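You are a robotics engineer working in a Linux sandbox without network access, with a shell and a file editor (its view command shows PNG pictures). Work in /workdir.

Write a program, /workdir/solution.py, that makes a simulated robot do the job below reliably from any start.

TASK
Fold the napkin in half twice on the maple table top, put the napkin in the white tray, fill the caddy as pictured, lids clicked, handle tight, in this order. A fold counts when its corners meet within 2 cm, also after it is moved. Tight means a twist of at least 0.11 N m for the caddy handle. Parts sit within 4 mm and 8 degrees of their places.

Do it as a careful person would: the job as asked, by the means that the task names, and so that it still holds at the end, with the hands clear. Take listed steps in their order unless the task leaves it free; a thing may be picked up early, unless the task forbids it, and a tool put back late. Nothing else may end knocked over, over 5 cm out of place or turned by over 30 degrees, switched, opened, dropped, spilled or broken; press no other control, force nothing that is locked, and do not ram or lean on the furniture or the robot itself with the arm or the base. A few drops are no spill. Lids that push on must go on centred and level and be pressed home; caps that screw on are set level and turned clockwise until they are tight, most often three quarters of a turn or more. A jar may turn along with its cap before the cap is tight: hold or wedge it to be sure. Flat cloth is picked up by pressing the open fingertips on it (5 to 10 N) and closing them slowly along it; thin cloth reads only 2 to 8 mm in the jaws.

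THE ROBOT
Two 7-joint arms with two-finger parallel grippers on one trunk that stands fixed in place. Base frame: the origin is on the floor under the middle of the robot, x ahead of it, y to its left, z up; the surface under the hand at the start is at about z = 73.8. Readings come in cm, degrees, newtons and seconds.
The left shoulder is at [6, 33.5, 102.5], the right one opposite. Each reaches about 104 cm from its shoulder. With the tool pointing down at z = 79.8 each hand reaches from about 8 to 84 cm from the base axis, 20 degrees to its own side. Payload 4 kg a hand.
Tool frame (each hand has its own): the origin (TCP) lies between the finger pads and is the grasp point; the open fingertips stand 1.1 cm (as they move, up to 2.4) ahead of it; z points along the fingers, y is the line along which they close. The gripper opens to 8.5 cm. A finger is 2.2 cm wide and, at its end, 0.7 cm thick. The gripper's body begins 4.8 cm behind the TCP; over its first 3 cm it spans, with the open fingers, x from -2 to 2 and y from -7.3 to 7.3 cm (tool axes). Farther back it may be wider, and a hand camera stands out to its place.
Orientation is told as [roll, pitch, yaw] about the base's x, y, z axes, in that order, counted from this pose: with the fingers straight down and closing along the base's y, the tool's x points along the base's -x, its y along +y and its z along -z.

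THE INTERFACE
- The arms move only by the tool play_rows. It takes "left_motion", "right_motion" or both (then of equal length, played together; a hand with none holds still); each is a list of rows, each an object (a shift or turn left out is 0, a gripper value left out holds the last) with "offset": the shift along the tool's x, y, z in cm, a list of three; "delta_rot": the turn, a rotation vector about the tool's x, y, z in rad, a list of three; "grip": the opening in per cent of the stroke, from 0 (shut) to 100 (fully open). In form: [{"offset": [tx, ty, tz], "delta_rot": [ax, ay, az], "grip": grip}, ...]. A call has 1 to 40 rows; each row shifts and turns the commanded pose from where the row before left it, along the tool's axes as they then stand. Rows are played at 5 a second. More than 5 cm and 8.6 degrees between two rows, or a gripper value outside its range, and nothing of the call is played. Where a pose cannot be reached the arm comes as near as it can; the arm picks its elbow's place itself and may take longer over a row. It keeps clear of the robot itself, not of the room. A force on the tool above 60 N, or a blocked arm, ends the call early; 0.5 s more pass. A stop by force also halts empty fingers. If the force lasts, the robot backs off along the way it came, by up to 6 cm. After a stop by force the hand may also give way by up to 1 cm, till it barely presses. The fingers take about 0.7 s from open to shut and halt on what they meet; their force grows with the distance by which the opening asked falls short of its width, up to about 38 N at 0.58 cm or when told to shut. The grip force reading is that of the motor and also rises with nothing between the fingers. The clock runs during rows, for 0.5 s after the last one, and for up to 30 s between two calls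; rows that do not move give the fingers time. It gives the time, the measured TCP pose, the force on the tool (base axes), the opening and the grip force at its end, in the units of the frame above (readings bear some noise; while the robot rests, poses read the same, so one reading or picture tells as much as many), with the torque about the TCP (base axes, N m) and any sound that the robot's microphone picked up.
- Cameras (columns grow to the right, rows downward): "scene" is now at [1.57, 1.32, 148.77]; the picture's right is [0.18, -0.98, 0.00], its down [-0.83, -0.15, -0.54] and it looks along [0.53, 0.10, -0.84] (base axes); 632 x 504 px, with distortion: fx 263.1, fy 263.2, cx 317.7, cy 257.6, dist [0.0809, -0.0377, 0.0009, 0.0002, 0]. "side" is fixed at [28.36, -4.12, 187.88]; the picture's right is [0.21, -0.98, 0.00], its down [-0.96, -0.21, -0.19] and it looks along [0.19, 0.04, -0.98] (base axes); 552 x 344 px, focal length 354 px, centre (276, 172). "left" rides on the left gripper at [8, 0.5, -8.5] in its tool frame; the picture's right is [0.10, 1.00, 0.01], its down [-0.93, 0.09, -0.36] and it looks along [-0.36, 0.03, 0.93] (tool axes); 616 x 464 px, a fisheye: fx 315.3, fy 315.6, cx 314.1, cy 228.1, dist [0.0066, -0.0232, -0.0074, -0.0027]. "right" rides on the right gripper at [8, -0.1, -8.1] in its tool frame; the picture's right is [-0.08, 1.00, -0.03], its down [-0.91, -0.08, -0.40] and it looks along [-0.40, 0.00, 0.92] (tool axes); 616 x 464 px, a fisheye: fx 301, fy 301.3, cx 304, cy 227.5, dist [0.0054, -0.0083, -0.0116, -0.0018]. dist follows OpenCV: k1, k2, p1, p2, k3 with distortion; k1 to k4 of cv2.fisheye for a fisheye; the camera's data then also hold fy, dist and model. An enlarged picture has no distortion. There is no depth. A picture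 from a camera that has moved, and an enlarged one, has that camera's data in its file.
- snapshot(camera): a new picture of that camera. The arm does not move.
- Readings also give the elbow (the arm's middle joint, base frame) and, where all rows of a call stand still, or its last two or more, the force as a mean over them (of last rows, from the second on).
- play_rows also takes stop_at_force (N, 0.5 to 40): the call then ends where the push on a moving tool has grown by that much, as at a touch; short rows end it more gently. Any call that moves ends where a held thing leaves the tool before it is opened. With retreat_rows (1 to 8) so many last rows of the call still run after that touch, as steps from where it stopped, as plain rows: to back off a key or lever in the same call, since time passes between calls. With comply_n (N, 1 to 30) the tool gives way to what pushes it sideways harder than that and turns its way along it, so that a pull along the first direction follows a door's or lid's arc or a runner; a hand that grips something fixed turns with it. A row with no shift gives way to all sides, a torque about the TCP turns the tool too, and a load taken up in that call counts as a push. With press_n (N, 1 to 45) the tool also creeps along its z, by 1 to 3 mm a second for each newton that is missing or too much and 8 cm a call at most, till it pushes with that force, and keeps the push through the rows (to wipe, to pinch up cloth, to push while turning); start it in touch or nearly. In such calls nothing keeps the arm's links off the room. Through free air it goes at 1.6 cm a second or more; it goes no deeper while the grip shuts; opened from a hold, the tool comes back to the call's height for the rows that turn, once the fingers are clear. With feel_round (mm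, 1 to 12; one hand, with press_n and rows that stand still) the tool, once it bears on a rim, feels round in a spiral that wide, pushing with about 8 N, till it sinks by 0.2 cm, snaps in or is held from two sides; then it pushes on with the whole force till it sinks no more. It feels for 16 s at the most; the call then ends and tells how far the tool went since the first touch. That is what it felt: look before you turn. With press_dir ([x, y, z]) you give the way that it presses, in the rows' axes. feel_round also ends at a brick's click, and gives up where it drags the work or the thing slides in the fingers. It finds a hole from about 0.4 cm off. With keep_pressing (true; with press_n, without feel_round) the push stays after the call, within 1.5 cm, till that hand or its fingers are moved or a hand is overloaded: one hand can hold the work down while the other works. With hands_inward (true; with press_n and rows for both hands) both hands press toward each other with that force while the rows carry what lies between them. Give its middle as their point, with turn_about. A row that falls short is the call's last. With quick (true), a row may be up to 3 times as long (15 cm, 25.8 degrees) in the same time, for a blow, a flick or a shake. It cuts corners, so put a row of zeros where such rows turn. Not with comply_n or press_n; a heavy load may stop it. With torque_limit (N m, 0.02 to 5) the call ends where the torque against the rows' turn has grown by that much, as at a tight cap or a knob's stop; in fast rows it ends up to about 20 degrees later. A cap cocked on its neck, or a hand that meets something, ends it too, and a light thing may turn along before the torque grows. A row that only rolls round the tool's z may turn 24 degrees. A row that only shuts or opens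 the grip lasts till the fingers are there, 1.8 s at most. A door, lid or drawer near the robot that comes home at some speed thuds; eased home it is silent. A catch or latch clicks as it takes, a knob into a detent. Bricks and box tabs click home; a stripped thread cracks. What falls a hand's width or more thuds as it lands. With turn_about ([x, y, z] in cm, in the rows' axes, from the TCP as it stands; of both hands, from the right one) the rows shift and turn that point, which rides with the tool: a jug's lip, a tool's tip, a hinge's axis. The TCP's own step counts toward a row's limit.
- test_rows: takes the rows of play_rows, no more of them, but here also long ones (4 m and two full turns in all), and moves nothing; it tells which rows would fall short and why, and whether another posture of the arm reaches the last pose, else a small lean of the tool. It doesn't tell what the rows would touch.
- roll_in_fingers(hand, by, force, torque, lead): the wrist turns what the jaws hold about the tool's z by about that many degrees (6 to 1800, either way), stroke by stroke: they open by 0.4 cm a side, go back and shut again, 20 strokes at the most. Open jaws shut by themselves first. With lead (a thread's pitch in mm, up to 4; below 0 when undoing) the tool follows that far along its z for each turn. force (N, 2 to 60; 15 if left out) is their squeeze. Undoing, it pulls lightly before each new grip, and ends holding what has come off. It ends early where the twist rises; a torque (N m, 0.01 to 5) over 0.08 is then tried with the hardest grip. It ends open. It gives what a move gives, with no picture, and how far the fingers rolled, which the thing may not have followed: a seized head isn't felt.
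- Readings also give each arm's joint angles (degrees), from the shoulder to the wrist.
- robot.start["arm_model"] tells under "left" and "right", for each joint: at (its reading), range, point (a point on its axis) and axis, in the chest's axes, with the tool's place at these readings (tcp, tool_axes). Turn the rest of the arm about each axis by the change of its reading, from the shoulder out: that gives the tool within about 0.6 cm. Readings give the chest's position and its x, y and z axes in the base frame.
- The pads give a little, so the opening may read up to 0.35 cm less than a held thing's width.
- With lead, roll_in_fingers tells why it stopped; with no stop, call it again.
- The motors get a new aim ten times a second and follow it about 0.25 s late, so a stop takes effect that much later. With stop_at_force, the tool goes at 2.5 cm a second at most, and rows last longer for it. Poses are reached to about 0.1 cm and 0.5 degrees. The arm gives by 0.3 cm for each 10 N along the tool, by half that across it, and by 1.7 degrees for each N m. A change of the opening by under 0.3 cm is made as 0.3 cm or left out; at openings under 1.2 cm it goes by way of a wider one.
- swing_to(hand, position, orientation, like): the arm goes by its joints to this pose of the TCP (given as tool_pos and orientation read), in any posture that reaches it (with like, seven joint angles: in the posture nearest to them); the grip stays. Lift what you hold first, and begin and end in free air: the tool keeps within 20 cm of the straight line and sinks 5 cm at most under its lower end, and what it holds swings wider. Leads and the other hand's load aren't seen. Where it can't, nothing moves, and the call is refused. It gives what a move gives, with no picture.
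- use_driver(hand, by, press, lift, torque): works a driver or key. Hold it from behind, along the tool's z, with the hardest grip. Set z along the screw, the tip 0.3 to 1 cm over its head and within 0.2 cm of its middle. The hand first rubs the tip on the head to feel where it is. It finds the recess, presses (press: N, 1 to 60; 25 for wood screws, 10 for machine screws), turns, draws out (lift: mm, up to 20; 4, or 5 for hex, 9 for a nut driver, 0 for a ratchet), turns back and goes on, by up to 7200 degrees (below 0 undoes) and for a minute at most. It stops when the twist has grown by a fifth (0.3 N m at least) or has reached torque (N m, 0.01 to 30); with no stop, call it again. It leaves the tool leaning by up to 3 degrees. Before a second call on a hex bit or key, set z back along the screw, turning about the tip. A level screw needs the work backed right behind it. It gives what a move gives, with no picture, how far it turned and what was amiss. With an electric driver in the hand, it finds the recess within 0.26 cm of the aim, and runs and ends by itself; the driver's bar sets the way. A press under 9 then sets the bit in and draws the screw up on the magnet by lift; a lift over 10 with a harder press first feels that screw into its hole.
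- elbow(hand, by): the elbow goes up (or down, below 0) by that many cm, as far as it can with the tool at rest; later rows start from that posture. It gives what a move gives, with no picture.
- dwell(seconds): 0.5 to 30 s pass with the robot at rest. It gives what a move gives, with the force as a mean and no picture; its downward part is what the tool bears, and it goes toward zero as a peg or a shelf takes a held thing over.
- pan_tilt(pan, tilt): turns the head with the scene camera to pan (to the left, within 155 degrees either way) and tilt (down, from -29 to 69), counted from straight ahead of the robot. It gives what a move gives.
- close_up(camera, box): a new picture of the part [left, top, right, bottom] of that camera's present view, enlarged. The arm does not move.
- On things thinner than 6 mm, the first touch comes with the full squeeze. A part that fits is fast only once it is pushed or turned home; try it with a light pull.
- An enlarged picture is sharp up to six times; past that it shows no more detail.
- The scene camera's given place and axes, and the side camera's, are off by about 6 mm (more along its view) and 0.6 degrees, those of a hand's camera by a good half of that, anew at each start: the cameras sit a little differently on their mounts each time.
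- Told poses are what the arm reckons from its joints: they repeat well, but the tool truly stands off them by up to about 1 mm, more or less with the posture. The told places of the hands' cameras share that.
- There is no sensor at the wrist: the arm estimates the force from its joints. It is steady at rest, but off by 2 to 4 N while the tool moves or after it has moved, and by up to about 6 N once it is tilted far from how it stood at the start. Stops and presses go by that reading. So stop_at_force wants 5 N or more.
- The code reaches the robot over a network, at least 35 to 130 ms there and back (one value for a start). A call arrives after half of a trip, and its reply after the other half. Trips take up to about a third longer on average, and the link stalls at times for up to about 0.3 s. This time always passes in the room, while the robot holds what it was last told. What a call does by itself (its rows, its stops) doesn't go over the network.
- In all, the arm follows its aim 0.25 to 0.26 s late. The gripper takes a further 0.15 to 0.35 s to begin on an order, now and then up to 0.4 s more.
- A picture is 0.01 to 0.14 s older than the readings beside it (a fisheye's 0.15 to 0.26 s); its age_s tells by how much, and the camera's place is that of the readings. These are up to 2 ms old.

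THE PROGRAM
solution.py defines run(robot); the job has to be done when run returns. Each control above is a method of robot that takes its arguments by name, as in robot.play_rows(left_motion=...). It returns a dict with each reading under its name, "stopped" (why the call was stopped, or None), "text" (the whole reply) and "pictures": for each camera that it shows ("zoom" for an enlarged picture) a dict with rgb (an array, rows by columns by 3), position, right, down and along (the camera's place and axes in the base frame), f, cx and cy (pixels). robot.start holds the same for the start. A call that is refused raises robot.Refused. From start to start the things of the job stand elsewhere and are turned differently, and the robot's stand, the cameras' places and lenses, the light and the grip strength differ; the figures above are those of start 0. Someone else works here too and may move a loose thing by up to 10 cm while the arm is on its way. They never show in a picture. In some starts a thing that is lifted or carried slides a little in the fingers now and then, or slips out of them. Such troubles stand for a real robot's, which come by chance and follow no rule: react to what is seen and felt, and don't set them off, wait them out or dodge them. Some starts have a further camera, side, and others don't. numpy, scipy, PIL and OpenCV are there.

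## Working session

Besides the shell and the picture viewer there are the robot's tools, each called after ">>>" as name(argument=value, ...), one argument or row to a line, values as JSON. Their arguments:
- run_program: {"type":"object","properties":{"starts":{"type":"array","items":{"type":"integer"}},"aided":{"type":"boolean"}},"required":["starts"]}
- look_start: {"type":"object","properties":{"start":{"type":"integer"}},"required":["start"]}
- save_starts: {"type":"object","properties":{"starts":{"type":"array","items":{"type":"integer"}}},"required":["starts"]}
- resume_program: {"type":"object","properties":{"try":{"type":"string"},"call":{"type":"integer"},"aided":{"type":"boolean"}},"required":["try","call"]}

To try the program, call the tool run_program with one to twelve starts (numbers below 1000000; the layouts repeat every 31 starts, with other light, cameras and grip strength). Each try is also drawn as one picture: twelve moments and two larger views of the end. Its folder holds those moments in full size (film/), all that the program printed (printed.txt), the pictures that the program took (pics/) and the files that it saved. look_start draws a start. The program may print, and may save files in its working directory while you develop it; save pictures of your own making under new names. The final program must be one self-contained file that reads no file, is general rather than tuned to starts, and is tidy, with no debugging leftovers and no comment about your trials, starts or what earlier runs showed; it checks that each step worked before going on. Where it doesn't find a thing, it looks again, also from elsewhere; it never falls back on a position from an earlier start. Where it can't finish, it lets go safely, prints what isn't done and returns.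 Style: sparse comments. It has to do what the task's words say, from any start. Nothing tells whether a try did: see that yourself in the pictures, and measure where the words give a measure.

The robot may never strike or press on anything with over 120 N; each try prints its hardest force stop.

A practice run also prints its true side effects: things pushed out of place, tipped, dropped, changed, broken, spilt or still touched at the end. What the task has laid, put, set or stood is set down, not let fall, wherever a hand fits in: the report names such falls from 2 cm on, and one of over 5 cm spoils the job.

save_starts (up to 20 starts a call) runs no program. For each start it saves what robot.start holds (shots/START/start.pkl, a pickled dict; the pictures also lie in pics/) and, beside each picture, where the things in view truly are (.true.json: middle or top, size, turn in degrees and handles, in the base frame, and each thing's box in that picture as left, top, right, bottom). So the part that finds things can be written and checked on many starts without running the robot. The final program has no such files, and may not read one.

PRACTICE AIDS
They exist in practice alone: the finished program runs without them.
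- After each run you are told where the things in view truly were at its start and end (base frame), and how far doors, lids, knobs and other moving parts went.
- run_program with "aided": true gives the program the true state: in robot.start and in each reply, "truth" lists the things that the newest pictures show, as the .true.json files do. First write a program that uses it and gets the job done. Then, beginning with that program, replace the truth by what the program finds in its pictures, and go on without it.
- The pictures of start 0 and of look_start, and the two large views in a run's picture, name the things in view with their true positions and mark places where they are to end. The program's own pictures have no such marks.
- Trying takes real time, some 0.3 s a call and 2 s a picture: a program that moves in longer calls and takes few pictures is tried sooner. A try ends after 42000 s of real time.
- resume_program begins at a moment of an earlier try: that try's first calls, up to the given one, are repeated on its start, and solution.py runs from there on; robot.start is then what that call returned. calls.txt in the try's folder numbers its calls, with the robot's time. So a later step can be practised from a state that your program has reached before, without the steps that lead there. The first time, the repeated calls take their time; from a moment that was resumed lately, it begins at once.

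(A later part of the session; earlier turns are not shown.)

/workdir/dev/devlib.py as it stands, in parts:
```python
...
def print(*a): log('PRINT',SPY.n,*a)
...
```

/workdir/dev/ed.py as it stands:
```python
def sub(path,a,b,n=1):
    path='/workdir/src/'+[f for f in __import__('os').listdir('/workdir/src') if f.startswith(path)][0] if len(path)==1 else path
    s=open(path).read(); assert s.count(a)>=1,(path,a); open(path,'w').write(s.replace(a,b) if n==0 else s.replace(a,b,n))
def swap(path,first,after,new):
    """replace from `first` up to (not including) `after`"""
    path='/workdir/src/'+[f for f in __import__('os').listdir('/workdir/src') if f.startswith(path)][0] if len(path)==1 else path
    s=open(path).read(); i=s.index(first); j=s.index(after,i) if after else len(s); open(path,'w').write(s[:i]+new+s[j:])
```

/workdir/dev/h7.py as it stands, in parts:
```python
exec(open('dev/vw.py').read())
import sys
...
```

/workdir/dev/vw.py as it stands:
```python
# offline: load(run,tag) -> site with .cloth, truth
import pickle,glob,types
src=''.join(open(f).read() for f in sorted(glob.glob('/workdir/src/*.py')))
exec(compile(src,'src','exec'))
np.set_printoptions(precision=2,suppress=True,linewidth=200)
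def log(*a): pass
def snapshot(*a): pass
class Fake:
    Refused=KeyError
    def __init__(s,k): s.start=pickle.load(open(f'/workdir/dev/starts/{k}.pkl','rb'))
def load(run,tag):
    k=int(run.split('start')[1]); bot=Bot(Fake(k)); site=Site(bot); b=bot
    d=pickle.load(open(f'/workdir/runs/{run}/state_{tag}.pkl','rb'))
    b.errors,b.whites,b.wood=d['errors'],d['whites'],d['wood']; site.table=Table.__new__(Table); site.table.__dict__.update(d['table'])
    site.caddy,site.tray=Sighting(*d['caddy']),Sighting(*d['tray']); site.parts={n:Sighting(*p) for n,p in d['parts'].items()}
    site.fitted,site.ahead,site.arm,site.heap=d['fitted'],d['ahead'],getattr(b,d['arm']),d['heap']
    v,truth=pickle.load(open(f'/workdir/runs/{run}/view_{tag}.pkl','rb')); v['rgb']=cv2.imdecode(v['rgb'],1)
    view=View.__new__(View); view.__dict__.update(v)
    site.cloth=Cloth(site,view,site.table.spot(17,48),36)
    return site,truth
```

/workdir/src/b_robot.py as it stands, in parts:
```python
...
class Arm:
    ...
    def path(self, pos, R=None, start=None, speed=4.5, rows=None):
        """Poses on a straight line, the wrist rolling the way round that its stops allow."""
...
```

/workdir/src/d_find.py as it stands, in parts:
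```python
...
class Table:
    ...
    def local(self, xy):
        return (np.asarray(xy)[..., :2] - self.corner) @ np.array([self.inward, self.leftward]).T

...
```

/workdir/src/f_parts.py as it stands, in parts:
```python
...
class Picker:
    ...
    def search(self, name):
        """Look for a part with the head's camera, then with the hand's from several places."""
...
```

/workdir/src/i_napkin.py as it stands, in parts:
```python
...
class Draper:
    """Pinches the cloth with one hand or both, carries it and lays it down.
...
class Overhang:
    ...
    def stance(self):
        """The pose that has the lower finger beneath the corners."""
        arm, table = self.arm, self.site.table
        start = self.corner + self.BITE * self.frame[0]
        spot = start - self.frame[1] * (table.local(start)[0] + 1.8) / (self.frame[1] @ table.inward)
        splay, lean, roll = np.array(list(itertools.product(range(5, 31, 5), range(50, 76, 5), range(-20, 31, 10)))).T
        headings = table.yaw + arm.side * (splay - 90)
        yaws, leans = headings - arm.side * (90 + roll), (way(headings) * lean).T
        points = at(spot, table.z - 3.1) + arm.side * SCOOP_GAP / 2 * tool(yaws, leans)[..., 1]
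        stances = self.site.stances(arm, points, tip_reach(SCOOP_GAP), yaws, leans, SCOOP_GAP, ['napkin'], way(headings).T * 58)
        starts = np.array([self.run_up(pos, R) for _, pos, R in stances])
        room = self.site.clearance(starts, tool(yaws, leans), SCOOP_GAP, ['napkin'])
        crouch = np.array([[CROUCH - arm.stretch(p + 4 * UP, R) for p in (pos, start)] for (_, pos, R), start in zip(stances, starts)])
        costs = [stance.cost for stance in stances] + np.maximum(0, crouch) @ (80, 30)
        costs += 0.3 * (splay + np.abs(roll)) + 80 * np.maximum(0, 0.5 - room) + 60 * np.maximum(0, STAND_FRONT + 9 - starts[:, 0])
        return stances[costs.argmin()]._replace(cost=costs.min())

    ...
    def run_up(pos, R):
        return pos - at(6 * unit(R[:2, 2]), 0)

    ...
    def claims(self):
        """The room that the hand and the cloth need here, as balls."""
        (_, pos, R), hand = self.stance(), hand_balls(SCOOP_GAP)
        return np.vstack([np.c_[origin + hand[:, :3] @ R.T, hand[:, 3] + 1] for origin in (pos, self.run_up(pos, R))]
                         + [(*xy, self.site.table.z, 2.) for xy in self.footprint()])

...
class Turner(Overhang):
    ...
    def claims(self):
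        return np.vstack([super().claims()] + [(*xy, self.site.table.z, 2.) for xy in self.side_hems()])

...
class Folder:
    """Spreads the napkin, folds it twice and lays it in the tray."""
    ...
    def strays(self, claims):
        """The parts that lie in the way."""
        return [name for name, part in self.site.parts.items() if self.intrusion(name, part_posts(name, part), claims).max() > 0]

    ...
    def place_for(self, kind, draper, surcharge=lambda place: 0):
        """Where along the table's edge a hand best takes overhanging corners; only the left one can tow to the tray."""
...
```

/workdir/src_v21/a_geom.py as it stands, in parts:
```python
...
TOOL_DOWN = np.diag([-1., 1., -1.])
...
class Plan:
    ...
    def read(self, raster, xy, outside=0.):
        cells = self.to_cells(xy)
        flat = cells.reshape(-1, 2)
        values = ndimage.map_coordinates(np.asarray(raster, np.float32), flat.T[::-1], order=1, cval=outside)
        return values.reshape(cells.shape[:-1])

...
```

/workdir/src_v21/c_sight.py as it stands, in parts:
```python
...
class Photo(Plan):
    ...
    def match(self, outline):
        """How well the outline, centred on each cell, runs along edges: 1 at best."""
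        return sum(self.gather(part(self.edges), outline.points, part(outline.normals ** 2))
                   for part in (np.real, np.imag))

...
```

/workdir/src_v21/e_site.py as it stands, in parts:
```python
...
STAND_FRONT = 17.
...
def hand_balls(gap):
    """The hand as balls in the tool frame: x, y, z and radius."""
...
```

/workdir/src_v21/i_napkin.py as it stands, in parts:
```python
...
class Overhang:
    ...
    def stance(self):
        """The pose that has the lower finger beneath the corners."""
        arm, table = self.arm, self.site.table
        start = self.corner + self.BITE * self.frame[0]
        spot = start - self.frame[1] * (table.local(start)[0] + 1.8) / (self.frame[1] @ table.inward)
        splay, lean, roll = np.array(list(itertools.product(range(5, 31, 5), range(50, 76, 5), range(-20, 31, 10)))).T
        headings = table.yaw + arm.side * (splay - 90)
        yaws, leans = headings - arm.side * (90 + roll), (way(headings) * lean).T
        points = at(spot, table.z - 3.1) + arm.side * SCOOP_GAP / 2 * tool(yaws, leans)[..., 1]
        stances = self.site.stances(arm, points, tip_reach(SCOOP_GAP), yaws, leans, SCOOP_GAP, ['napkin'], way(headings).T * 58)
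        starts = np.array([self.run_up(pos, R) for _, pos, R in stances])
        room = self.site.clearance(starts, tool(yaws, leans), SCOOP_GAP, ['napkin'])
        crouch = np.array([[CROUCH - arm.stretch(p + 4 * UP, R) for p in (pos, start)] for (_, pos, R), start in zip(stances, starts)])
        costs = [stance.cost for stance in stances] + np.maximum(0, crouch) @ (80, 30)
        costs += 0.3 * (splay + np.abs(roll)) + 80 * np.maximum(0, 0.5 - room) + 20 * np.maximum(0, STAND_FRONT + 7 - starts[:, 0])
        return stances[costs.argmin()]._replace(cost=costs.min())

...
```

```bash
cd /workdir && cat > dev/h6.py <<'E'
import sys
exec(open('dev/vw.py').read().replace('/workdir/src/','/workdir/'+sys.argv[1]+'/'))
import os
seen=set()
for run in sorted(os.listdir('runs'),reverse=True):
    if not re.match(r'1[45]\d_start',run): continue
    k=int(run.split('start')[1])
    if k%31 in seen or not os.path.exists(f'runs/{run}/view_0.pkl'): continue
    seen.add(k%31)
    site,truth=load(run,0); tb=site.table
    F=Folder.__new__(Folder); F.site=site; cleared=copy.copy(site); cleared.parts={}
    out=[]
    for kind in (Turner,Tower):
        p=F.place_for(kind,Draper(cleared),lambda place: 12*len(F.strays(place.claims())))
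        c,pos,R=p.stance(); u=p.run_up(pos,R); B=u+hand_balls(6)[:,:3]@R.T; low=B[:,2]-hand_balls(6)[:,3]<tb.z
        out.append('%s t%.0f c%.0f x%.1f low%.1f'%(p.arm.name,tb.local(p.corner)[1],c,u[0],(B[low,0]-hand_balls(6)[low,3]).min()))
    print(k%31,*out,sep=' | ',flush=True)
E
python3 dev/h6.py src_v21 > /tmp/a.txt & python3 dev/h6.py src > /tmp/b.txt; wait; paste -d'#' /tmp/a.txt /tmp/b.txt | awk -F'#' '{ if ($1==$2) print $1; else print $1 "   => " $2}'; sed -n '/#60[3-8] /p' runs/156_start247/log.txt | cut -c1-330
```

```text
30 | right t31 c7 x44.4 low43.6 | left t53 c265 x23.9 low10.9   => 30 | right t21 c7 x51.3 low50.5 | left t51 c385 x25.2 low12.3
28 | right t37 c7 x42.3 low38.5 | left t43 c8 x42.0 low37.8
26 | left t53 c9 x37.8 low34.8 | left t45 c8 x37.0 low33.3
22 | right t31 c7 x46.1 low45.4 | left t53 c103 x24.9 low17.0   => 22 | right t19 c7 x54.8 low54.1 | left t53 c171 x24.9 low17.0
19 | left t53 c7 x45.2 low41.7 | left t49 c7 x44.9 low41.5
17 | right t25 c17 x30.2 low27.5 | left t37 c15 x30.9 low27.5
13 | left t62 c11 x35.6 low33.8 | left t54 c12 x34.7 low32.9
12 | right t20 c14 x34.1 low32.2 | left t48 c38 x30.1 low26.6
8 | right t23 c28 x28.8 low26.4 | left t31 c23 x29.5 low25.0
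4 | right t26 c12 x32.2 low28.3 | left t48 c10 x34.4 low31.6
2 | right t33 c7 x37.4 low34.2 | left t39 c9 x35.9 low31.1
1 | left t52 c28 x35.3 low32.1 | left t42 c10 x35.5 low31.6   => 1 | right t24 c7 x36.6 low33.1 | left t42 c10 x35.5 low31.6
27 | left t61 c13 x29.2 low26.3 | left t51 c26 x29.4 low26.5
25 | right t30 c7 x39.3 low35.6 | left t40 c8 x38.6 low34.3
24 | left t59 c9 x35.0 low32.0 | left t53 c12 x35.3 low33.0
23 | left t72 c17 x25.1 low22.8 | left t30 c15 x24.0 low20.8   => 23 | left t74 c31 x25.7 low22.6 | left t32 c105 x24.6 low20.6
21 | left t66 c20 x26.7 low23.3 | left t32 c22 x31.3 low26.3
20 | left t53 c7 x40.6 low36.8 | left t49 c7 x40.4 low36.6
18 | right t36 c7 x42.0 low38.4 | left t44 c8 x41.0 low36.5
15 | right t20 c42 x23.8 low21.5 | left t70 c67 x21.9 low18.1   => 15 | right t20 c170 x23.8 low21.5 | left t70 c272 x21.9 low18.1
3 | right t28 c14 x30.3 low28.4 | left t32 c10 x28.0 low23.2
16 | left t70 c12 x33.3 low29.9 | left t40 c13 x32.9 low29.5
9 | left t60 c16 x35.0 low32.0 | left t38 c13 x36.1 low31.6
6 | left t59 c11 x35.9 low32.5 | left t43 c12 x36.6 low33.9
0 | left t62 c23 x29.7 low26.4 | left t34 c25 x33.5 low28.6
29 | left t69 c27 x23.4 low20.3 | left t61 c64 x22.5 low20.2   => 29 | left t71 c141 x24.1 low20.2 | left t63 c208 x23.1 low20.0
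14 | left t61 c7 x45.3 low42.2 | left t45 c8 x43.3 low40.2
11 | right t29 c13 x35.1 low31.9 | left t35 c10 x33.4 low29.8
10 | left t58 c8 x43.1 low39.9 | left t54 c7 x42.6 low39.4
7 | left t51 c10 x37.1 low33.3 | left t41 c12 x36.5 low34.3
5 | right t26 c33 x26.9 low25.1 | left t26 c13 x24.2 low18.1   => 5 | right t26 c33 x26.9 low25.1 | left t26 c15 x26.6 low22.2
  #603 play_rows  r2.8 t1221.4 L [17.61, 47.97, 92.7] [48.1, -6.0, -126.4] F[1.4, 0.8, 0.2] g5.97 j[-99, 23, 2, 130, -29, 72, 66] 
  #604 play_rows  r1.4 t1223.5 L [23.65, 36.02, 78.44] [75.0, 9.8, -134.2] F[2.0, 1.6, 0.4] g5.97 j[-111, 77, -10, 137, -41, 42, 114] 
  #605 play_rows  r0.5 t1224.3 L [23.66, 36.05, 78.49] [74.8, 9.8, -134.2] F[1.4, 2.0, 0.4] g5.97 j[-111, 77, -10, 138, -41, 42, 114] 
  #606 play_rows {'stop_at_force': 10} r4.3 t1227.6 L [27.41, 32.65, 74.32] [74.8, 9.8, -134.2] F[2.2, 1.5, 0.7] g5.97 j[-112, 91, -17, 138, -50, 26, 122] 
  #607 play_rows  r0.5 t1228.3 L [27.39, 32.66, 74.32] [74.8, 9.8, -134.2] F[2.2, 1.6, 0.7] g5.97 j[-112, 91, -17, 138, -50, 26, 122] 
  #608 play_rows  r1.5 t1229.3 L [23.9, 35.9, 77.71] [74.6, 9.8, -134.2] F[2.0, 0.3, 0.2] g5.97 j[-111, 79, -10, 137, -41, 40, 115] 
```

```bash
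cd /workdir && cat > /tmp/e.py <<'E'
exec(open('dev/ed.py').read())
sub('i',"60 * np.maximum(0, STAND_FRONT + 9 - starts[:, 0])","20 * np.maximum(0, STAND_FRONT + 7 - starts[:, 0])")
E
python3 /tmp/e.py; grep -c "passed its limit" runs/1[45]*/log.txt | grep -v ":0"; grep -h "stopped in\|blocked" runs/15[1-6]*/log.txt | sed -E 's/.*(stopped in row|stopped)//; s/[0-9.]+/N/g' | cut -c1-110 | sort | uniq -c | sort -rn | head -20
```

```text
runs/154_start201/log.txt:8
runs/156_start247/log.txt:20
    390  N (right hand): the force on the tool changed by as much as was asked; the commanded pose now lies on the row
    285  N (left hand): the force on the tool changed by as much as was asked; the commanded pose now lies on the row'
     22  N (left hand): the force on the tool passed its limit at N N (the readings are from after the stop); the comm
     18  N (right hand): the held thing left the tool; the commanded pose is now the measured one
     13  N (left hand): the held thing left the tool; the commanded pose is now the measured one
      7  N (right hand): the held thing left the tool; the commanded pose is now the measured one; trying again
      6  N (right hand): the force on the tool passed its limit at N N (the readings are from after the stop); the com
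      4  N (left hand): the arm was blocked (upper arm on something outside); the commanded pose is now the measured o
      2  N (right hand): it sank and bears again, or is held from two sides; the commanded pose is now the measured on
      2  N (left hand): the held thing left the tool; the commanded pose is now the measured one; trying again
      1  N (left hand): the arm was blocked; the commanded pose is now the measured one
```

```bash
cd /workdir && grep -n "passed its limit\|was blocked" runs/15[1-6]*/log.txt | grep -v 156_start247 | cut -c1-260; grep -n -B6 -m1 "passed its limit" runs/154_start201/log.txt | cut -c1-200
```

```text
runs/154_start201/log.txt:497:  #410 play_rows  r0.8 t869.0 R [23.86, -24.41, 78.17] [-66.8, 1.1, 177.6] F[-1.6, -0.9, 1.1] g5.99 j[-54, 67, -4, 137, -52, 47, 109] stopped in row 4 (right hand): the force on the tool passed its limit at 76 N (the readings are 
runs/154_start201/log.txt:501:  #414 play_rows  r0.9 t873.6 R [23.84, -24.45, 77.94] [-65.9, 1.5, 177.5] F[-3.1, -2.9, 2.5] g5.51 j[-54, 67, -4, 138, -52, 46, 110] stopped in row 4 (right hand): the force on the tool passed its limit at 76 N (the readings are 
runs/154_start201/log.txt:536:  #439 play_rows  r0.9 t921.4 L [21.56, 28.72, 78.12] [65.9, -0.1, -172.5] F[-3.5, 0.0, 2.8] g5.99 j[-61, 66, 4, 137, -45, 51, 110] stopped in row 4 (left hand): the force on the tool passed its limit at 84 N (the readings are fro
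runs/154_start201/log.txt:540:  #443 play_rows  r0.9 t925.9 L [21.63, 28.49, 77.92] [65.6, 0.0, -172.3] F[-4.1, -0.9, 2.6] g5.51 j[-61, 66, 2, 137, -46, 50, 110] stopped in row 4 (left hand): the force on the tool passed its limit at 76 N (the readings are fro
runs/154_start201/log.txt:564:  #460 play_rows  r0.8 t956.3 R [23.65, -24.13, 78.19] [-67.0, 1.0, 177.7] F[-4.5, -2.0, 2.9] g5.99 j[-49, 67, 2, 138, -55, 51, 114] stopped in row 4 (right hand): the force on the tool passed its limit at 79 N (the readings are f
runs/154_start201/log.txt:568:  #464 play_rows  r1.0 t960.8 R [23.67, -24.36, 78.09] [-65.9, 1.2, 177.6] F[-2.1, -3.6, 3.4] g5.99 j[-50, 66, 1, 138, -55, 50, 114] stopped in row 4 (right hand): the force on the tool passed its limit at 74 N (the readings are f
runs/154_start201/log.txt:759:  #616 play_rows  r0.8 t1316.3 R [23.21, -21.45, 78.79] [-72.1, 10.2, -179.8] F[-3.9, -6.3, 8.0] g5.99 j[-59, 74, -11, 138, -50, 42, 118] stopped in row 3 (right hand): the force on the tool passed its limit at 75 N (the readings 
runs/154_start201/log.txt:763:  #620 play_rows  r1.1 t1321.4 R [23.23, -21.0, 78.46] [-71.1, 10.2, -179.8] F[-2.4, -1.4, -0.8] g5.43 j[-60, 75, -13, 139, -52, 39, 119] stopped in row 5 (right hand): the force on the tool passed its limit at 67 N (the readings 
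491-  #406 close_up {'camera': 'scene', 'box': [129, 190, 443, 441]} r0.6 t  
492-  #407 close_up {'camera': 'scene', 'box': [249, 261, 430, 406]} r0.6 t  
493-NAP 27 call 407 0.5 -2.7,20.0,-0.0 -2.3,21.0,0.1 4.4,51.7,-0.0 0.8,51.0,-0.0 near [1.1 1.1 3.7 3.7] spread 32.4
494-packet [[1.0, 52.2], [-2.6, 19.9]] [ 32.57  16.39 534.02   0.76]
495-  #408 play_rows  r1.6 t865.4 R [27.37, -34.24, 92.45] [-45.9, -8.1, 169.4] F[-0.8, -3.6, -0.6] g5.99 j[-42, 22, 9, 129, -34, 71, 62] 
496-  #409 play_rows  r1.5 t867.8 R [23.86, -24.38, 78.62] [-70.2, 0.0, 177.5] F[-1.3, -1.6, -0.3] g5.99 j[-53, 69, -2, 136, -49, 51, 108] 
497:  #410 play_rows  r0.8 t869.0 R [23.86, -24.41, 78.17] [-66.8, 1.1, 177.6] F[-1.6, -0.9, 1.1] g5.99 j[-54, 67, -4, 137, -52, 47, 109] stopped in row 4 (right hand): the force on the tool passed it
```

```bash
cd /workdir && ls -d runs/15[3-6]*; grep -v '^  #' runs/154_start201/log.txt | grep "PRINT\|DONE\|END\|FAILED\|place" | cut -c1-160; diff <(sed -n '/^def hand_balls/,/^$/p;/def clearance/,/^$/p;/^class Overhang/,/^class Turner/p' runs/154_start201/solution.py) <(cat src/*.py | sed -n '/^def hand_balls/,/^$/p;/def clearance/,/^$/p;/^class Overhang/,/^class Turner/p')
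```

```text
runs/153_start131
runs/154_start189
runs/154_start201
runs/154_start204
runs/154_start205
runs/154_start206
runs/154_start207
runs/154_start209
runs/154_start210
runs/154_start211
runs/154_start212
runs/154_start213
runs/154_start214
runs/155_start205
runs/155_start207
runs/156_start218
runs/156_start219
runs/156_start221
runs/156_start225
runs/156_start229
runs/156_start230
runs/156_start234
runs/156_start236
runs/156_start239
runs/156_start243
runs/156_start245
runs/156_start247
place Turner right 20 125
place Tower left 70 340
PRINT 30 the fingers missed the yellow shaker; trying again
place Turner right 20 54
place Turner right 20 54
PRINT 415 the hand met something on its way beneath the corners; looking again
place Turner left 64 115
PRINT 444 the hand met something on its way beneath the corners; looking again
place Turner right 20 125
PRINT 465 the hand met something on its way beneath the corners; looking again
place Turner right 24 163
place Turner right 24 163
PRINT 621 the hand met something on its way beneath the corners; looking again
place Turner left 76 170
NAPKIN FAILED the napkin does not lie folded in the tray
100c100
<     def release(self, arms):
---
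>     def release(self, arms, forward=np.zeros(3)):
104c104,105
<         tracks = {arm: arm.path(arm.within_reach(arm.pos - 4 * arm.axes[:, 2], arm.axes), rows=6) for arm in arms}
---
>         steps = {arm: forward * max(0, 2.8 + 4 * arm.axes[:, 2] @ forward) - 4 * arm.axes[:, 2] for arm in arms}
>         tracks = {arm: arm.path(arm.within_reach(arm.pos + step, arm.axes), rows=6) for arm, step in steps.items()}
```

```bash
cd /workdir && diff <(sed '/dev helpers/,$d' runs/154_start201/solution.py) <(cat src_v21/*.py) | grep -v "^---" | cut -c1-150 | head -90; for k in 15 46 77 108 139 170 201; do for d in runs/*_start$k; do [ -f $d/log.txt ] && echo "$d: $(grep -v '^  #' $d/log.txt | grep -c 'met something') $(grep -c 'passed its limit' $d/log.txt) $(grep 'DONE\|FAILED' $d/log.txt)"; done; done | tail -12
```

```text
268c268
<             roll0 += 360 * round((-self.side * self.joints[6] - roll0) / 360)
>             roll0 += 360 * int((-self.side * self.joints[6] - roll0) / 270)
397c397,398
<         whole, share = self.look('scene'), 0.27
>         whole = self.look('scene')
>         share = max(0.27, whole.focal[1] / whole.size[1] / 2)
1000c1001
<             self.bot.call('pan_tilt', pan=self.ahead, tilt=53)
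>             self.bot.call('pan_tilt', pan=self.ahead, tilt=56)
1279c1280
<         _, pos, R = choose(seen)
>         cost, pos, R = choose(seen)
1284a1286,1287
>             if cost > 40 and not seen.foot and KINDS[name[0]].height < SHAKER_HEIGHT:
>                 self.nudge(name)
1296a1300,1319
>     def nudge(self, name):
>         """Push a low part that leaves the fingers no room out into the open."""
>         site, arm, kind, part = self.site, self.arm, KINDS[name[0]], self.site.parts[name]
>         posts, options = np.array(part_posts(name, part)), []
>         for toward, aside in itertools.product(range(0, 360, 10), (-0.7, 0, 0.7)):
>             track = posts[:, None, :2] + np.outer(np.arange(7), way(toward))
>             room = np.minimum(site.room_at(track, [name]), site.table.local(track).min(2) - 3).min(0)
>             behind = np.abs(way(toward - part.yaw)) @ (kind.length / 2, kind.radius) if kind.length else kind.radius
>             start = at(part.xy + spun((-behind - 1.6, aside), toward), site.level(0.8))
>             cost, pos, R = site.stance(arm, start, tip_reach(0), *tilted(toward + np.arange(0, 360, 90), (-20, 0, 20)), 0, [name])
>             cost += 60 * (room[0] - room.min()) - 8 * min(room[-1], 5) + 5 * abs(aside)
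>             options.append((cost, pos, R, at((behind + 6) * way(toward), 0)))
>         _, pos, R, push = min(options, key=lambda option: option[0])
>         log('nudge', name, round(_), push)  # DEV
>         site.travel(arm, arm.within_reach(pos + 7 * UP, R), R, 0)
>         del site.parts[name]
>         if not arm.move(pos, R, speed=0.5, stop_at_force=8):
>             arm.shift(push, speed=0.3, stop_at_force=8)
>         arm.move(arm.within_reach(arm.pos + 7 * UP, R))
> 
1472c1495
<     def persist(self, step, *arguments, tries=6):
>     def persist(self, step, *arguments, tries=10):
1684c1707
<         self.picker.persist(self.screw_handle, tries=8)
>         self.picker.persist(self.screw_handle)
2230c2253
<     def release(self, arms):
>     def release(self, arms, forward=np.zeros(3)):
2234c2257,2258
<         tracks = {arm: arm.path(arm.within_reach(arm.pos - 4 * arm.axes[:, 2], arm.axes), rows=6) for arm in arms}
>         steps = {arm: forward * max(0, 2.8 + 4 * arm.axes[:, 2] @ forward) - 4 * arm.axes[:, 2] for arm in arms}
>         tracks = {arm: arm.path(arm.within_reach(arm.pos + step, arm.axes), rows=6) for arm, step in steps.items()}
2287c2311
<         """The two points of the outline that stand out most near the far corner. They lie apart where the plies do."""
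>         """The two points of the outline that stand out most near the far corner; plies that lie apart leave a notch between."""
2290c2314,2316
<         return spots[(spots @ self.frame.T @ way(np.array([-21, -79]))).argmax(0)]
>         ends = spots[(spots @ self.frame.T @ way(np.array([-21, -79, -50]))).argmax(0)]
>         notch = np.linalg.norm(spots[:, None] - np.linspace(*ends[:2], 9), axis=2).min(0).max()
>         return ends[:2] if notch > 0.15 else ends[[2, 2]]
2397c2423
<             self.release([arm])
>             self.release([arm], at(way(poses[-1, 2]), 0))
2723c2749
<         is_neat = packet.flatness > 0.76 - 0.05 * (self.folds + leeway) and self.corner_spread < 2.2 + 0.1 * leeway
>         is_neat = packet.flatness > 0.76 - 0.05 * (self.folds + leeway) and self.corner_spread < 2 + 0.1 * leeway
2768d2793
<             self.folds, self.corners_toward = 2, strip.yaw - 135 * arm.side
2770c2795,2797
<             self.corner_spread = pdist([*covered, *turner.outer_corners(covered.mean(0))]).max()
>             if self.site.cloth.area < 0.43 * NAPKIN ** 2:
>                 self.folds, self.corners_toward = 2, strip.yaw - 135 * arm.side
>                 self.corner_spread = pdist([*covered, *turner.outer_corners(covered.mean(0))]).max()
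2899,2900d2925
< 
< 
runs/120_start15: 0 0 NAPKIN DONE 383.7
runs/138_start15: 0 0 NAPKIN FAILED the napkin does not lie folded in the tray
runs/139_start15: 0 0 NAPKIN FAILED the napkin does not lie folded in the tray
runs/141_start15: 0 0 NAPKIN DONE 463.0
runs/081_start108: 0 0 
runs/151_start170: 0 0 NAPKIN FAILED the napkin does not lie folded in the tray
runs/154_start201: 4 8 NAPKIN FAILED the napkin does not lie folded in the tray
```

View /workdir/runs/154_start201/film.png

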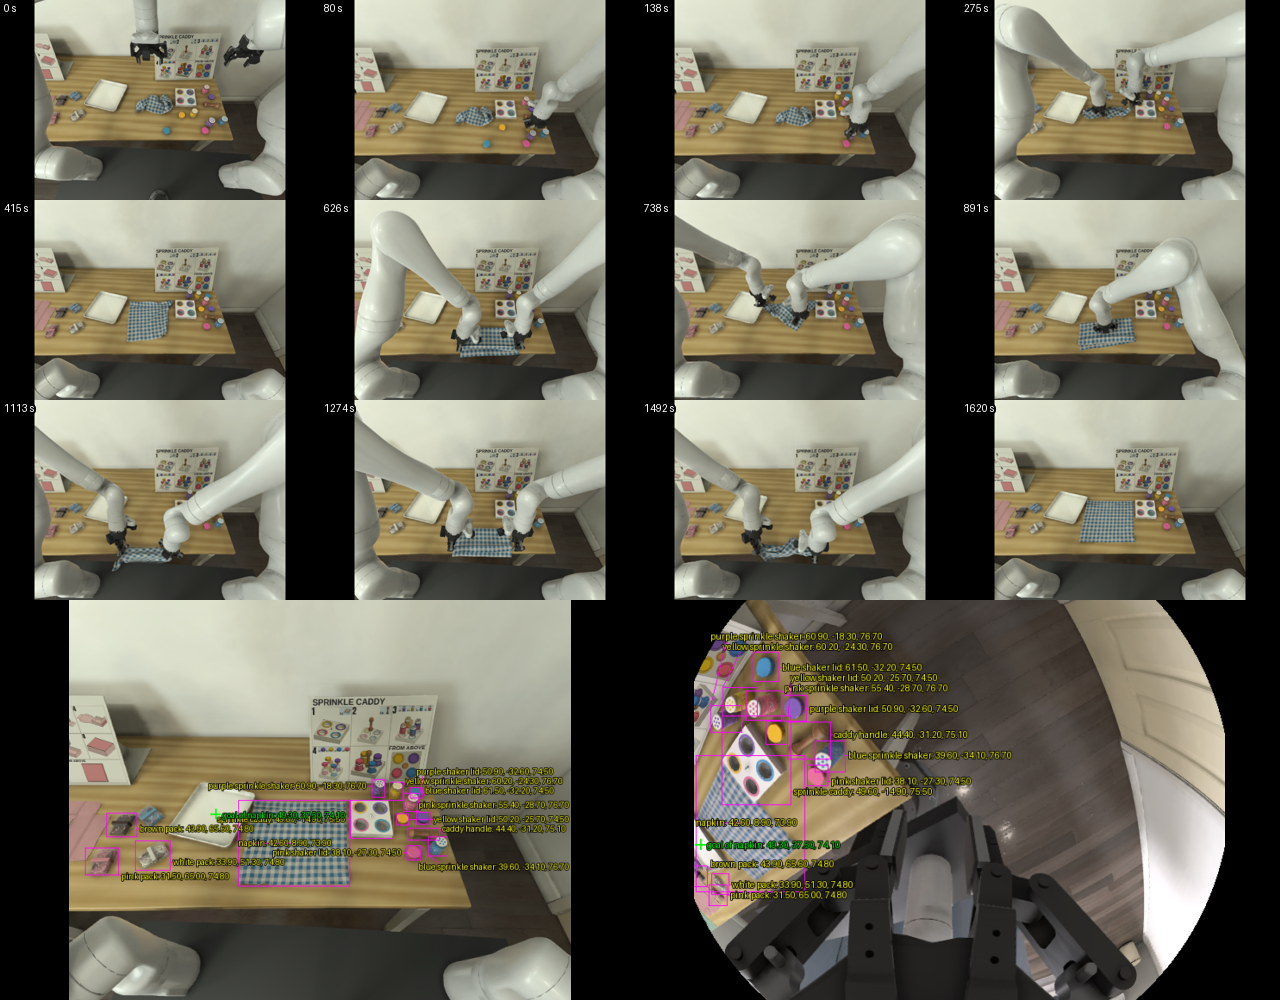

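```bash
cd /workdir; sed -n 1,100p src/e_site.py | grep -n -i "stand" ; sed -n '/def posts/,/def clearance/p' src/e_site.py; cat > dev/h8.py <<'E'
exec(open('dev/vw.py').read())
site,truth=load('154_start201',27); tb=site.table
print(tb.corner,tb.yaw,tb.z,[tb.local(a.shoulder) for a in site.bot.arms])
for pos,o in (([23.86,-24.41,78.17],[-66.8,1.1,177.6]),([23.86,-24.38,78.62],[-70.2,0,177.5]),([21.56,28.72,78.12],[65.9,-0.1,-172.5]),([23.21,-21.45,78.79],[-72.1,10.2,-179.8])):
    R=Rotation.from_euler('xyz',o,degrees=True).as_matrix()@TOOL_DOWN; B=hand_balls(6); C=pos+B[:,:3]@R.T
    print('x axis',R[:,0],'z',R[:,2])
    for b,c in list(zip(B,C))[20:]: print('  ',b,'->',c,'xmin %.1f zmin %.1f s %.1f'%(c[0]-b[3],c[2]-b[3]-tb.z,tb.local(c)[0]))
E
python3 dev/h8.py; grep -v '^  #' runs/151_start170/log.txt | grep "PRINT\|DONE\|END\|FAILED\|place\|taken" | cut -c1-160; ls runs/154_start201/film
```

```text
4:STAND_FRONT = 17.
46:    """What stands where on the table, and how the hands get about between it."""
    def posts(self, skip=()):
        """Everything on the table as upright cylinders: x, y, radius and height."""
        posts = [post for name, part in self.parts.items() if name not in skip for post in part_posts(name, part)]
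        posts += [(*(self.caddy.xy if name == HANDLE else self.well(name[1])), KINDS[name[0]].radius, top)
                  for name, top in self.fitted.items() if name not in skip]
        if 'caddy' not in skip:
            posts += [(*(self.caddy.xy + spun(offset, self.caddy.yaw)), 1.7, CADDY_HEIGHT)
                      for offset in itertools.product(np.linspace(-5.1, 5.1, 5), repeat=2)]
        if 'tray' not in skip:
            rim = Outline.square(TRAY_HALF - 0.6, 0.3, 14).placed(self.tray.xy, self.tray.yaw)
            posts += [(p.real, p.imag, 0.8, TRAY_HEIGHT) for p in rim.points]
        if 'napkin' not in skip:
            posts += self.heap
        return np.reshape(posts, (-1, 4))

    def room(self, centres, radii, skip=()):
        """The distance from each ball to the nearest thing on the table."""
        heights = centres[..., 2] - self.table.z
        room = np.full(heights.shape, 30.)
        posts = self.posts(skip)
        flat = centres.reshape(-1, 3)[:, :2]
        posts = posts[np.all((posts[:, :2] > flat.min(0) - 10) & (posts[:, :2] < flat.max(0) + 10), axis=1)]
        for x, y, radius, top in posts:
            aside, above = np.hypot(centres[..., 0] - x, centres[..., 1] - y) - radius, heights - top
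            room = np.minimum(room, np.hypot(np.maximum(aside, 0), np.maximum(above, 0))
                              + np.minimum(np.maximum(aside, above), 0))
        for foot, yaw in self.table.boards:
            behind, across = ((centres[..., :2] - foot) @ way(yaw + a) for a in (0, 90))
            beyond = np.array([(BOARD_SLOPE * heights - behind - 0.5) * 0.89, behind - BOARD_FOOT,
                               np.abs(across) - BOARD_HALF - 0.5, heights - BOARD_HEIGHT])
            room = np.minimum(room, np.linalg.norm(np.maximum(beyond, 0), axis=0) + np.minimum(beyond.max(0), 0))
        return room - radii

    def room_at(self, xy, skip=()):
        return self.room(np.insert(np.asarray(xy, float), 2, self.table.z, axis=-1), 0., skip)

    def clearance(self, pos, axes, gap, skip=(), load=()):
[ 26.85 -39.71] 2.4289905027864616 73.82000000000001 [array([-17.76,  73.53]), array([-20.55,   7.59])]
x axis [ 1.   -0.04  0.02] z [ 0.05  0.92 -0.39]
   [  0.    0.  -12.    4.3] -> [ 23.31 -35.43  82.9 ] xmin 19.0 zmin 4.8 s -3.4
   [  0.    0.  -18.    4.8] -> [ 23.03 -40.93  85.26] xmin 18.2 zmin 6.6 s -3.9
   [  0.    0.  -24.    4.8] -> [ 22.75 -46.44  87.62] xmin 18.0 zmin 9.0 s -4.4
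   [  0.    0.  -30.    5.5] -> [ 22.48 -51.95  89.99] xmin 17.0 zmin 10.7 s -4.9
   [ -4.8   0.  -12.5   2.2] -> [ 18.49 -35.68  83.  ] xmin 16.3 zmin 7.0 s -8.2
   [ 8.6  0.  -9.7  2.2] -> [ 32.   -33.67  82.16] xmin 29.8 zmin 6.1 s 5.4
   [  6.    0.  -12.    1.5] -> [ 29.3  -35.68  83.01] xmin 27.8 zmin 7.7 s 2.6
   [  5.5   0.  -18.    4.2] -> [ 28.53 -41.16  85.37] xmin 24.3 zmin 7.3 s 1.6
   [  5.8   2.9 -16.3   2.3] -> [ 28.91 -40.76  82.04] xmin 26.6 zmin 5.9 s 2.0
   [  5.8  -2.9 -16.3   2.3] -> [ 28.9  -38.47  87.37] xmin 26.6 zmin 11.2 s 2.1
x axis [ 1.   -0.04  0.  ] z [ 0.04  0.94 -0.34]
   [  0.    0.  -12.    4.3] -> [ 23.37 -35.66  82.68] xmin 19.1 zmin 4.6 s -3.3
   [  0.    0.  -18.    4.8] -> [ 23.12 -41.3   84.72] xmin 18.3 zmin 6.1 s -3.8
   [  0.    0.  -24.    4.8] -> [ 22.88 -46.94  86.75] xmin 18.1 zmin 8.1 s -4.3
   [  0.    0.  -30.    5.5] -> [ 22.63 -52.58  88.78] xmin 17.1 zmin 9.5 s -4.8
   [ -4.8   0.  -12.5   2.2] -> [ 18.55 -35.92  82.85] xmin 16.4 zmin 6.8 s -8.1
   [ 8.6  0.  -9.7  2.2] -> [ 32.05 -33.87  81.91] xmin 29.9 zmin 5.9 s 5.4
   [  6.    0.  -12.    1.5] -> [ 29.36 -35.92  82.68] xmin 27.9 zmin 7.4 s 2.7
   [  5.5   0.  -18.    4.2] -> [ 28.62 -41.54  84.72] xmin 24.4 zmin 6.7 s 1.7
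   [  5.8   2.9 -16.3   2.3] -> [ 28.94 -40.94  81.41] xmin 26.6 zmin 5.3 s 2.0
   [  5.8  -2.9 -16.3   2.3] -> [ 29.03 -38.97  86.87] xmin 26.7 zmin 10.7 s 2.2
x axis [ 0.99  0.13 -0.  ] z [ 0.12 -0.91 -0.41]
   [  0.    0.  -12.    4.3] -> [20.14 39.58 83.02] xmin 15.8 zmin 4.9 s -3.3
   [  0.    0.  -18.    4.8] -> [19.43 45.01 85.47] xmin 14.6 zmin 6.8 s -3.8
   [  0.    0.  -24.    4.8] -> [18.72 50.44 87.92] xmin 13.9 zmin 9.3 s -4.3
   [  0.    0.  -30.    5.5] -> [18.01 55.87 90.37] xmin 12.5 zmin 11.0 s -4.8
   [ -4.8   0.  -12.5   2.2] -> [15.32 39.41 83.23] xmin 13.1 zmin 7.2 s -8.2
   [ 8.6  0.  -9.7  2.2] -> [28.94 38.62 82.07] xmin 26.7 zmin 6.0 s 5.4
   [  6.    0.  -12.    1.5] -> [26.09 40.36 83.01] xmin 24.6 zmin 7.7 s 2.6
   [  5.5   0.  -18.    4.2] -> [24.88 45.73 85.46] xmin 20.7 zmin 7.4 s 1.7
   [  5.8   2.9 -16.3   2.3] -> [25.54 43.06 87.41] xmin 23.2 zmin 11.3 s 2.2
   [  5.8  -2.9 -16.3   2.3] -> [25.22 45.4  82.12] xmin 22.9 zmin 6.0 s 2.0
x axis [0.98 0.   0.18] z [ 0.05  0.95 -0.3 ]
   [  0.    0.  -12.    4.3] -> [ 22.6  -32.87  82.42] xmin 18.3 zmin 4.3 s -4.0
   [  0.    0.  -18.    4.8] -> [ 22.29 -38.58  84.23] xmin 17.5 zmin 5.6 s -4.5
   [  0.    0.  -24.    4.8] -> [ 21.98 -44.29  86.05] xmin 17.2 zmin 7.4 s -5.1
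   [  0.    0.  -30.    5.5] -> [ 21.68 -50.    87.86] xmin 16.2 zmin 8.5 s -5.6
   [ -4.8   0.  -12.5   2.2] -> [ 17.85 -33.36  81.72] xmin 15.6 zmin 5.7 s -8.7
   [ 8.6  0.  -9.7  2.2] -> [ 31.18 -30.65  83.25] xmin 29.0 zmin 7.2 s 4.7
   [  6.    0.  -12.    1.5] -> [ 28.5  -32.85  83.48] xmin 27.0 zmin 8.2 s 1.9
   [  5.5   0.  -18.    4.2] -> [ 27.7  -38.56  85.21] xmin 23.5 zmin 7.2 s 0.9
   [  5.8   2.9 -16.3   2.3] -> [ 28.58 -37.83  82.03] xmin 26.3 zmin 5.9 s 1.8
   [  5.8  -2.9 -16.3   2.3] -> [ 27.59 -36.05  87.46] xmin 25.3 zmin 11.3 s 0.9
place Turner right 34 33
place Tower left 54 143
place Turner right 34 21
  taken -1.8,36.4,-0.1: -2.7,34.5,1.1 -2.4,34.7,0.9 2.3,65.8,0.1 3.3,65.7,0.2 g 6.02 0.19 call 144
place Turner right 34 21
  taken -1.8,36.0,-0.1: -2.5,34.1,1.0 2.3,65.4,0.1 2.5,65.1,0.3 -2.5,34.1,1.1 g 6.02 0.19 call 338
place Turner right 34 21
  taken -1.8,36.3,-0.2: -2.2,34.1,1.2 2.6,65.3,0.2 2.4,65.6,0.1 -2.3,34.2,1.1 g 6.05 0.19 call 490
place Tower left 54 131
place Tower left 54 131
  taken -1.7,51.5,0.5: -2.7,54.1,2.1 -1.4,53.3,1.4 -1.6,53.3,1.4 -2.6,53.5,1.8 g 0.29 4.48 call 530
place Turner right 34 21
  taken -1.7,36.2,-0.2: -2.5,34.5,1.0 -0.6,35.3,0.2 2.2,64.6,0.1 2.3,65.4,0.1 g 6.02 0.19 call 667
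NAPKIN FAILED the napkin does not lie folded in the tray
00_0s.png
01_80s.png
02_138s.png
03_275s.png
04_415s.png
05_626s.png
06_738s.png
07_891s.png
08_1113s.png
09_1274s.png
10_1492s.png
11_1620s.png
```

```bash
cd /workdir && sed -n '/#40[89] /p;/#41[0-6] /p;/#43[7-9] /p;/#44[0-5] /p;/#61[3-9] /p;/#62[0-2] /p' runs/154_start201/log.txt | cut -c1-420; cat > dev/h9.py <<'E'
import pickle,glob,re,numpy as np,collections
D=collections.defaultdict(dict)
for f in glob.glob('runs/1[2-5]*_start*/state_0.pkl'):
    k=int(re.search(r'start(\d+)',f).group(1)); t=pickle.load(open(f,'rb'))['table']
    y=np.radians(t['yaw']); D[k%31][k]=(round(float(np.array(t['corner'])@[np.cos(y),np.sin(y)]),1),round(t['yaw']))
for l in sorted(D): print(l,sorted(D[l].items()))
E
python3 dev/h9.py
```

```text
  #408 play_rows  r1.6 t865.4 R [27.37, -34.24, 92.45] [-45.9, -8.1, 169.4] F[-0.8, -3.6, -0.6] g5.99 j[-42, 22, 9, 129, -34, 71, 62] 
  #409 play_rows  r1.5 t867.8 R [23.86, -24.38, 78.62] [-70.2, 0.0, 177.5] F[-1.3, -1.6, -0.3] g5.99 j[-53, 69, -2, 136, -49, 51, 108] 
  #410 play_rows  r0.8 t869.0 R [23.86, -24.41, 78.17] [-66.8, 1.1, 177.6] F[-1.6, -0.9, 1.1] g5.99 j[-54, 67, -4, 137, -52, 47, 109] stopped in row 4 (right hand): the force on the tool passed its limit at 76 N (the readings are from after the stop); the commanded pose is now the me
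  #411 play_rows {'stop_at_force': 10} r0.8 t870.0 R [23.87, -24.26, 78.11] [-67.8, 1.0, 177.4] F[-2.0, -0.6, 1.1] g5.51 j[-54, 68, -4, 137, -51, 48, 110] stopped in row 2 (right hand): the force on the tool changed by as much as was asked; the commanded pose now lies on the row's line, as far along as t
  #412 play_rows {'stop_at_force': 15} r0.9 t871.2 R [23.83, -24.01, 78.08] [-67.8, 1.1, 177.3] F[-2.2, -0.7, 4.0] g5.51 j[-54, 68, -4, 137, -52, 47, 110] stopped in row 2 (right hand): the force on the tool changed by as much as was asked; the commanded pose now lies on the row's line, as far along as t
  #413 play_rows {'stop_at_force': 20} r1.0 t872.5 R [23.84, -24.17, 78.06] [-67.5, 0.9, 177.3] F[-2.4, -3.8, 7.4] g5.51 j[-54, 68, -4, 137, -52, 47, 110] stopped in row 2 (right hand): the force on the tool changed by as much as was asked; the commanded pose now lies on the row's line, as far along as t
  #414 play_rows  r0.9 t873.6 R [23.84, -24.45, 77.94] [-65.9, 1.5, 177.5] F[-3.1, -2.9, 2.5] g5.51 j[-54, 67, -4, 138, -52, 46, 110] stopped in row 4 (right hand): the force on the tool passed its limit at 76 N (the readings are from after the stop); the commanded pose is now the me
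  #415 play_rows  r0.5 t874.4 R [23.76, -24.36, 78.62] [-71.6, -0.2, 177.4] F[-0.6, -1.4, -1.2] g5.21 j[-54, 70, -3, 135, -48, 51, 106] 
  #416 play_rows  r2.7 t878.7 R [34.12, -53.88, 106.83] [-0.2, -0.4, 143.7] F[-1.4, -0.3, -0.6] g5.21 j[-27, 6, 11, 96, -1, 78, 2] 
  #437 elbow {'by': 25} r0.8 t917.9 L [25.03, 37.84, 92.56] [45.9, -8.2, -164.7] F[-3.9, -0.8, -0.3] g5.99 j[-47, 23, 16, 129, -31, 74, 66] 
  #438 play_rows  r1.5 t920.3 L [21.58, 28.44, 78.66] [70.2, -0.1, -172.3] F[-3.4, -2.0, 1.4] g5.99 j[-61, 68, 4, 135, -43, 55, 109] 
  #439 play_rows  r0.9 t921.4 L [21.56, 28.72, 78.12] [65.9, -0.1, -172.5] F[-3.5, 0.0, 2.8] g5.99 j[-61, 66, 4, 137, -45, 51, 110] stopped in row 4 (left hand): the force on the tool passed its limit at 84 N (the readings are from after the stop); the commanded pose is now the mea
  #440 play_rows {'stop_at_force': 10} r0.7 t922.4 L [21.64, 28.51, 78.1] [67.5, -0.1, -172.5] F[-2.0, -0.6, 1.9] g5.51 j[-61, 67, 3, 136, -44, 52, 109] stopped in row 1 (left hand): the force on the tool changed by as much as was asked; the commanded pose now lies on the row's line, as far along as th
  #441 play_rows {'stop_at_force': 15} r1.1 t923.6 L [21.63, 28.06, 78.08] [67.7, -0.1, -172.5] F[-4.0, 0.0, 1.7] g5.51 j[-61, 67, 3, 136, -45, 51, 110] stopped in row 2 (left hand): the force on the tool changed by as much as was asked; the commanded pose now lies on the row's line, as far along as th
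  #442 play_rows {'stop_at_force': 20} r0.9 t924.8 L [21.64, 28.11, 78.06] [67.3, -0.2, -172.3] F[-4.4, 1.3, 4.2] g5.51 j[-61, 67, 3, 136, -45, 51, 110] stopped in row 2 (left hand): the force on the tool changed by as much as was asked; the commanded pose now lies on the row's line, as far along as th
  #443 play_rows  r0.9 t925.9 L [21.63, 28.49, 77.92] [65.6, 0.0, -172.3] F[-4.1, -0.9, 2.6] g5.51 j[-61, 66, 2, 137, -46, 50, 110] stopped in row 4 (left hand): the force on the tool passed its limit at 76 N (the readings are from after the stop); the commanded pose is now the mea
  #444 play_rows  r0.5 t926.7 L [21.57, 28.39, 78.6] [71.7, 0.1, -172.9] F[-5.3, -1.6, 0.0] g5.13 j[-62, 69, 3, 134, -42, 55, 108] 
  #445 play_rows  r2.5 t930.5 L [31.92, 56.49, 107.06] [-0.1, 0.0, -137.6] F[-2.3, -3.0, 1.3] g5.13 j[-28, 6, 15, 96, -1, 78, 2] 
  #613 close_up {'camera': 'scene', 'box': [235, 260, 415, 403]} r0.6 t  
  #614 play_rows  r1.6 t1312.7 R [27.33, -33.07, 93.18] [-48.0, -4.3, 173.5] F[-2.7, -2.4, -0.8] g6.05 j[-48, 22, 1, 130, -33, 71, 64] 
  #615 play_rows  r1.9 t1315.2 R [23.15, -21.2, 78.9] [-74.1, 10.1, -179.9] F[-0.7, -3.0, 10.5] g5.91 j[-58, 75, -10, 137, -49, 44, 118] 
  #616 play_rows  r0.8 t1316.3 R [23.21, -21.45, 78.79] [-72.1, 10.2, -179.8] F[-3.9, -6.3, 8.0] g5.99 j[-59, 74, -11, 138, -50, 42, 118] stopped in row 3 (right hand): the force on the tool passed its limit at 75 N (the readings are from after the stop); the commanded pose is now the me
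  #617 play_rows {'stop_at_force': 10} r0.8 t1317.3 R [23.21, -21.23, 78.67] [-73.2, 10.4, 180.0] F[-2.2, -2.2, 2.2] g5.51 j[-59, 75, -11, 138, -50, 42, 118] stopped in row 1 (right hand): the force on the tool changed by as much as was asked; the commanded pose now lies on the row's line, as far along as t
  #618 play_rows {'stop_at_force': 15} r0.9 t1318.5 R [23.22, -21.01, 78.61] [-72.7, 10.4, -180.0] F[-2.9, -2.6, 2.2] g5.51 j[-59, 75, -12, 138, -51, 41, 119] stopped in row 2 (right hand): the force on the tool changed by as much as was asked; the commanded pose now lies on the row's line, as far along as t
  #619 play_rows {'stop_at_force': 20} r0.9 t1319.8 R [23.22, -20.76, 78.54] [-71.7, 10.0, -179.8] F[-2.1, -2.4, -0.6] g5.51 j[-59, 75, -13, 139, -52, 39, 119] stopped in row 2 (right hand): the force on the tool changed by as much as was asked; the commanded pose now lies on the row's line, as far along as t
  #620 play_rows  r1.1 t1321.4 R [23.23, -21.0, 78.46] [-71.1, 10.2, -179.8] F[-2.4, -1.4, -0.8] g5.43 j[-60, 75, -13, 139, -52, 39, 119] stopped in row 5 (right hand): the force on the tool passed its limit at 67 N (the readings are from after the stop); the commanded pose is now the me
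  #621 play_rows  r0.5 t1322.1 R [23.15, -21.29, 78.62] [-75.3, 9.9, 179.9] F[-1.9, -1.5, -0.5] g5.05 j[-59, 77, -11, 136, -47, 44, 116] 
  #622 play_rows  r3.1 t1326.9 R [34.11, -53.89, 106.87] [-0.1, -0.1, 143.5] F[-2.6, -0.9, -1.2] g5.08 j[-34, 6, 4, 96, 0, 78, 1] 
0 [(0, (34.7, 5)), (155, (34.5, 5))]
1 [(1, (38.0, 4)), (125, (38.0, 4)), (218, (38.0, 4))]
2 [(2, (38.4, 6)), (126, (38.3, 6)), (219, (38.4, 6))]
3 [(3, (30.1, 6)), (158, (30.1, 6)), (189, (29.8, 6))]
4 [(4, (37.3, -4)), (128, (37.4, -4)), (221, (37.3, -4))]
5 [(5, (26.8, 6)), (129, (26.7, 7))]
6 [(6, (39.0, 0)), (161, (38.9, 0))]
7 [(131, (38.2, -3))]
8 [(8, (30.5, 2)), (163, (30.5, 2)), (225, (30.6, 2))]
9 [(9, (38.1, 3)), (164, (38.3, 3))]
10 [(134, (45.2, -7))]
11 [(11, (36.0, 3)), (135, (36.0, 2))]
12 [(12, (34.9, 6)), (136, (34.7, 6)), (229, (34.7, 6))]
13 [(13, (36.2, -6)), (168, (36.0, -6)), (230, (36.2, -6))]
14 [(138, (46.6, -7))]
15 [(15, (46.8, 3)), (170, (46.7, 3)), (201, (25.1, 2))]
16 [(16, (34.7, -1)), (171, (34.7, -1))]
17 [(17, (32.9, 0)), (172, (32.9, -1)), (234, (32.7, 0))]
18 [(18, (44.6, 4)), (204, (44.5, 4))]
19 [(19, (47.4, -4)), (174, (47.5, -4)), (205, (47.3, -4)), (236, (47.4, -4))]
20 [(20, (43.6, -2)), (206, (43.5, -2))]
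21 [(21, (31.5, 6)), (207, (31.9, 6))]
22 [(22, (48.7, 47)), (146, (48.8, 47)), (177, (48.5, 47)), (239, (48.6, 47))]
23 [(23, (26.3, -2)), (209, (26.2, -2))]
24 [(24, (36.8, -2)), (210, (36.7, -2))]
25 [(25, (41.7, 2)), (211, (41.8, 2))]
26 [(26, (40.7, -3)), (212, (40.5, -3)), (243, (40.3, -2))]
27 [(27, (32.2, 2)), (213, (32.3, 2))]
28 [(28, (45.4, 1)), (214, (45.4, 1)), (245, (45.4, 1))]
29 [(153, (23.6, -3))]
30 [(30, (44.7, 44)), (185, (44.8, 43)), (247, (44.9, 43))]
```

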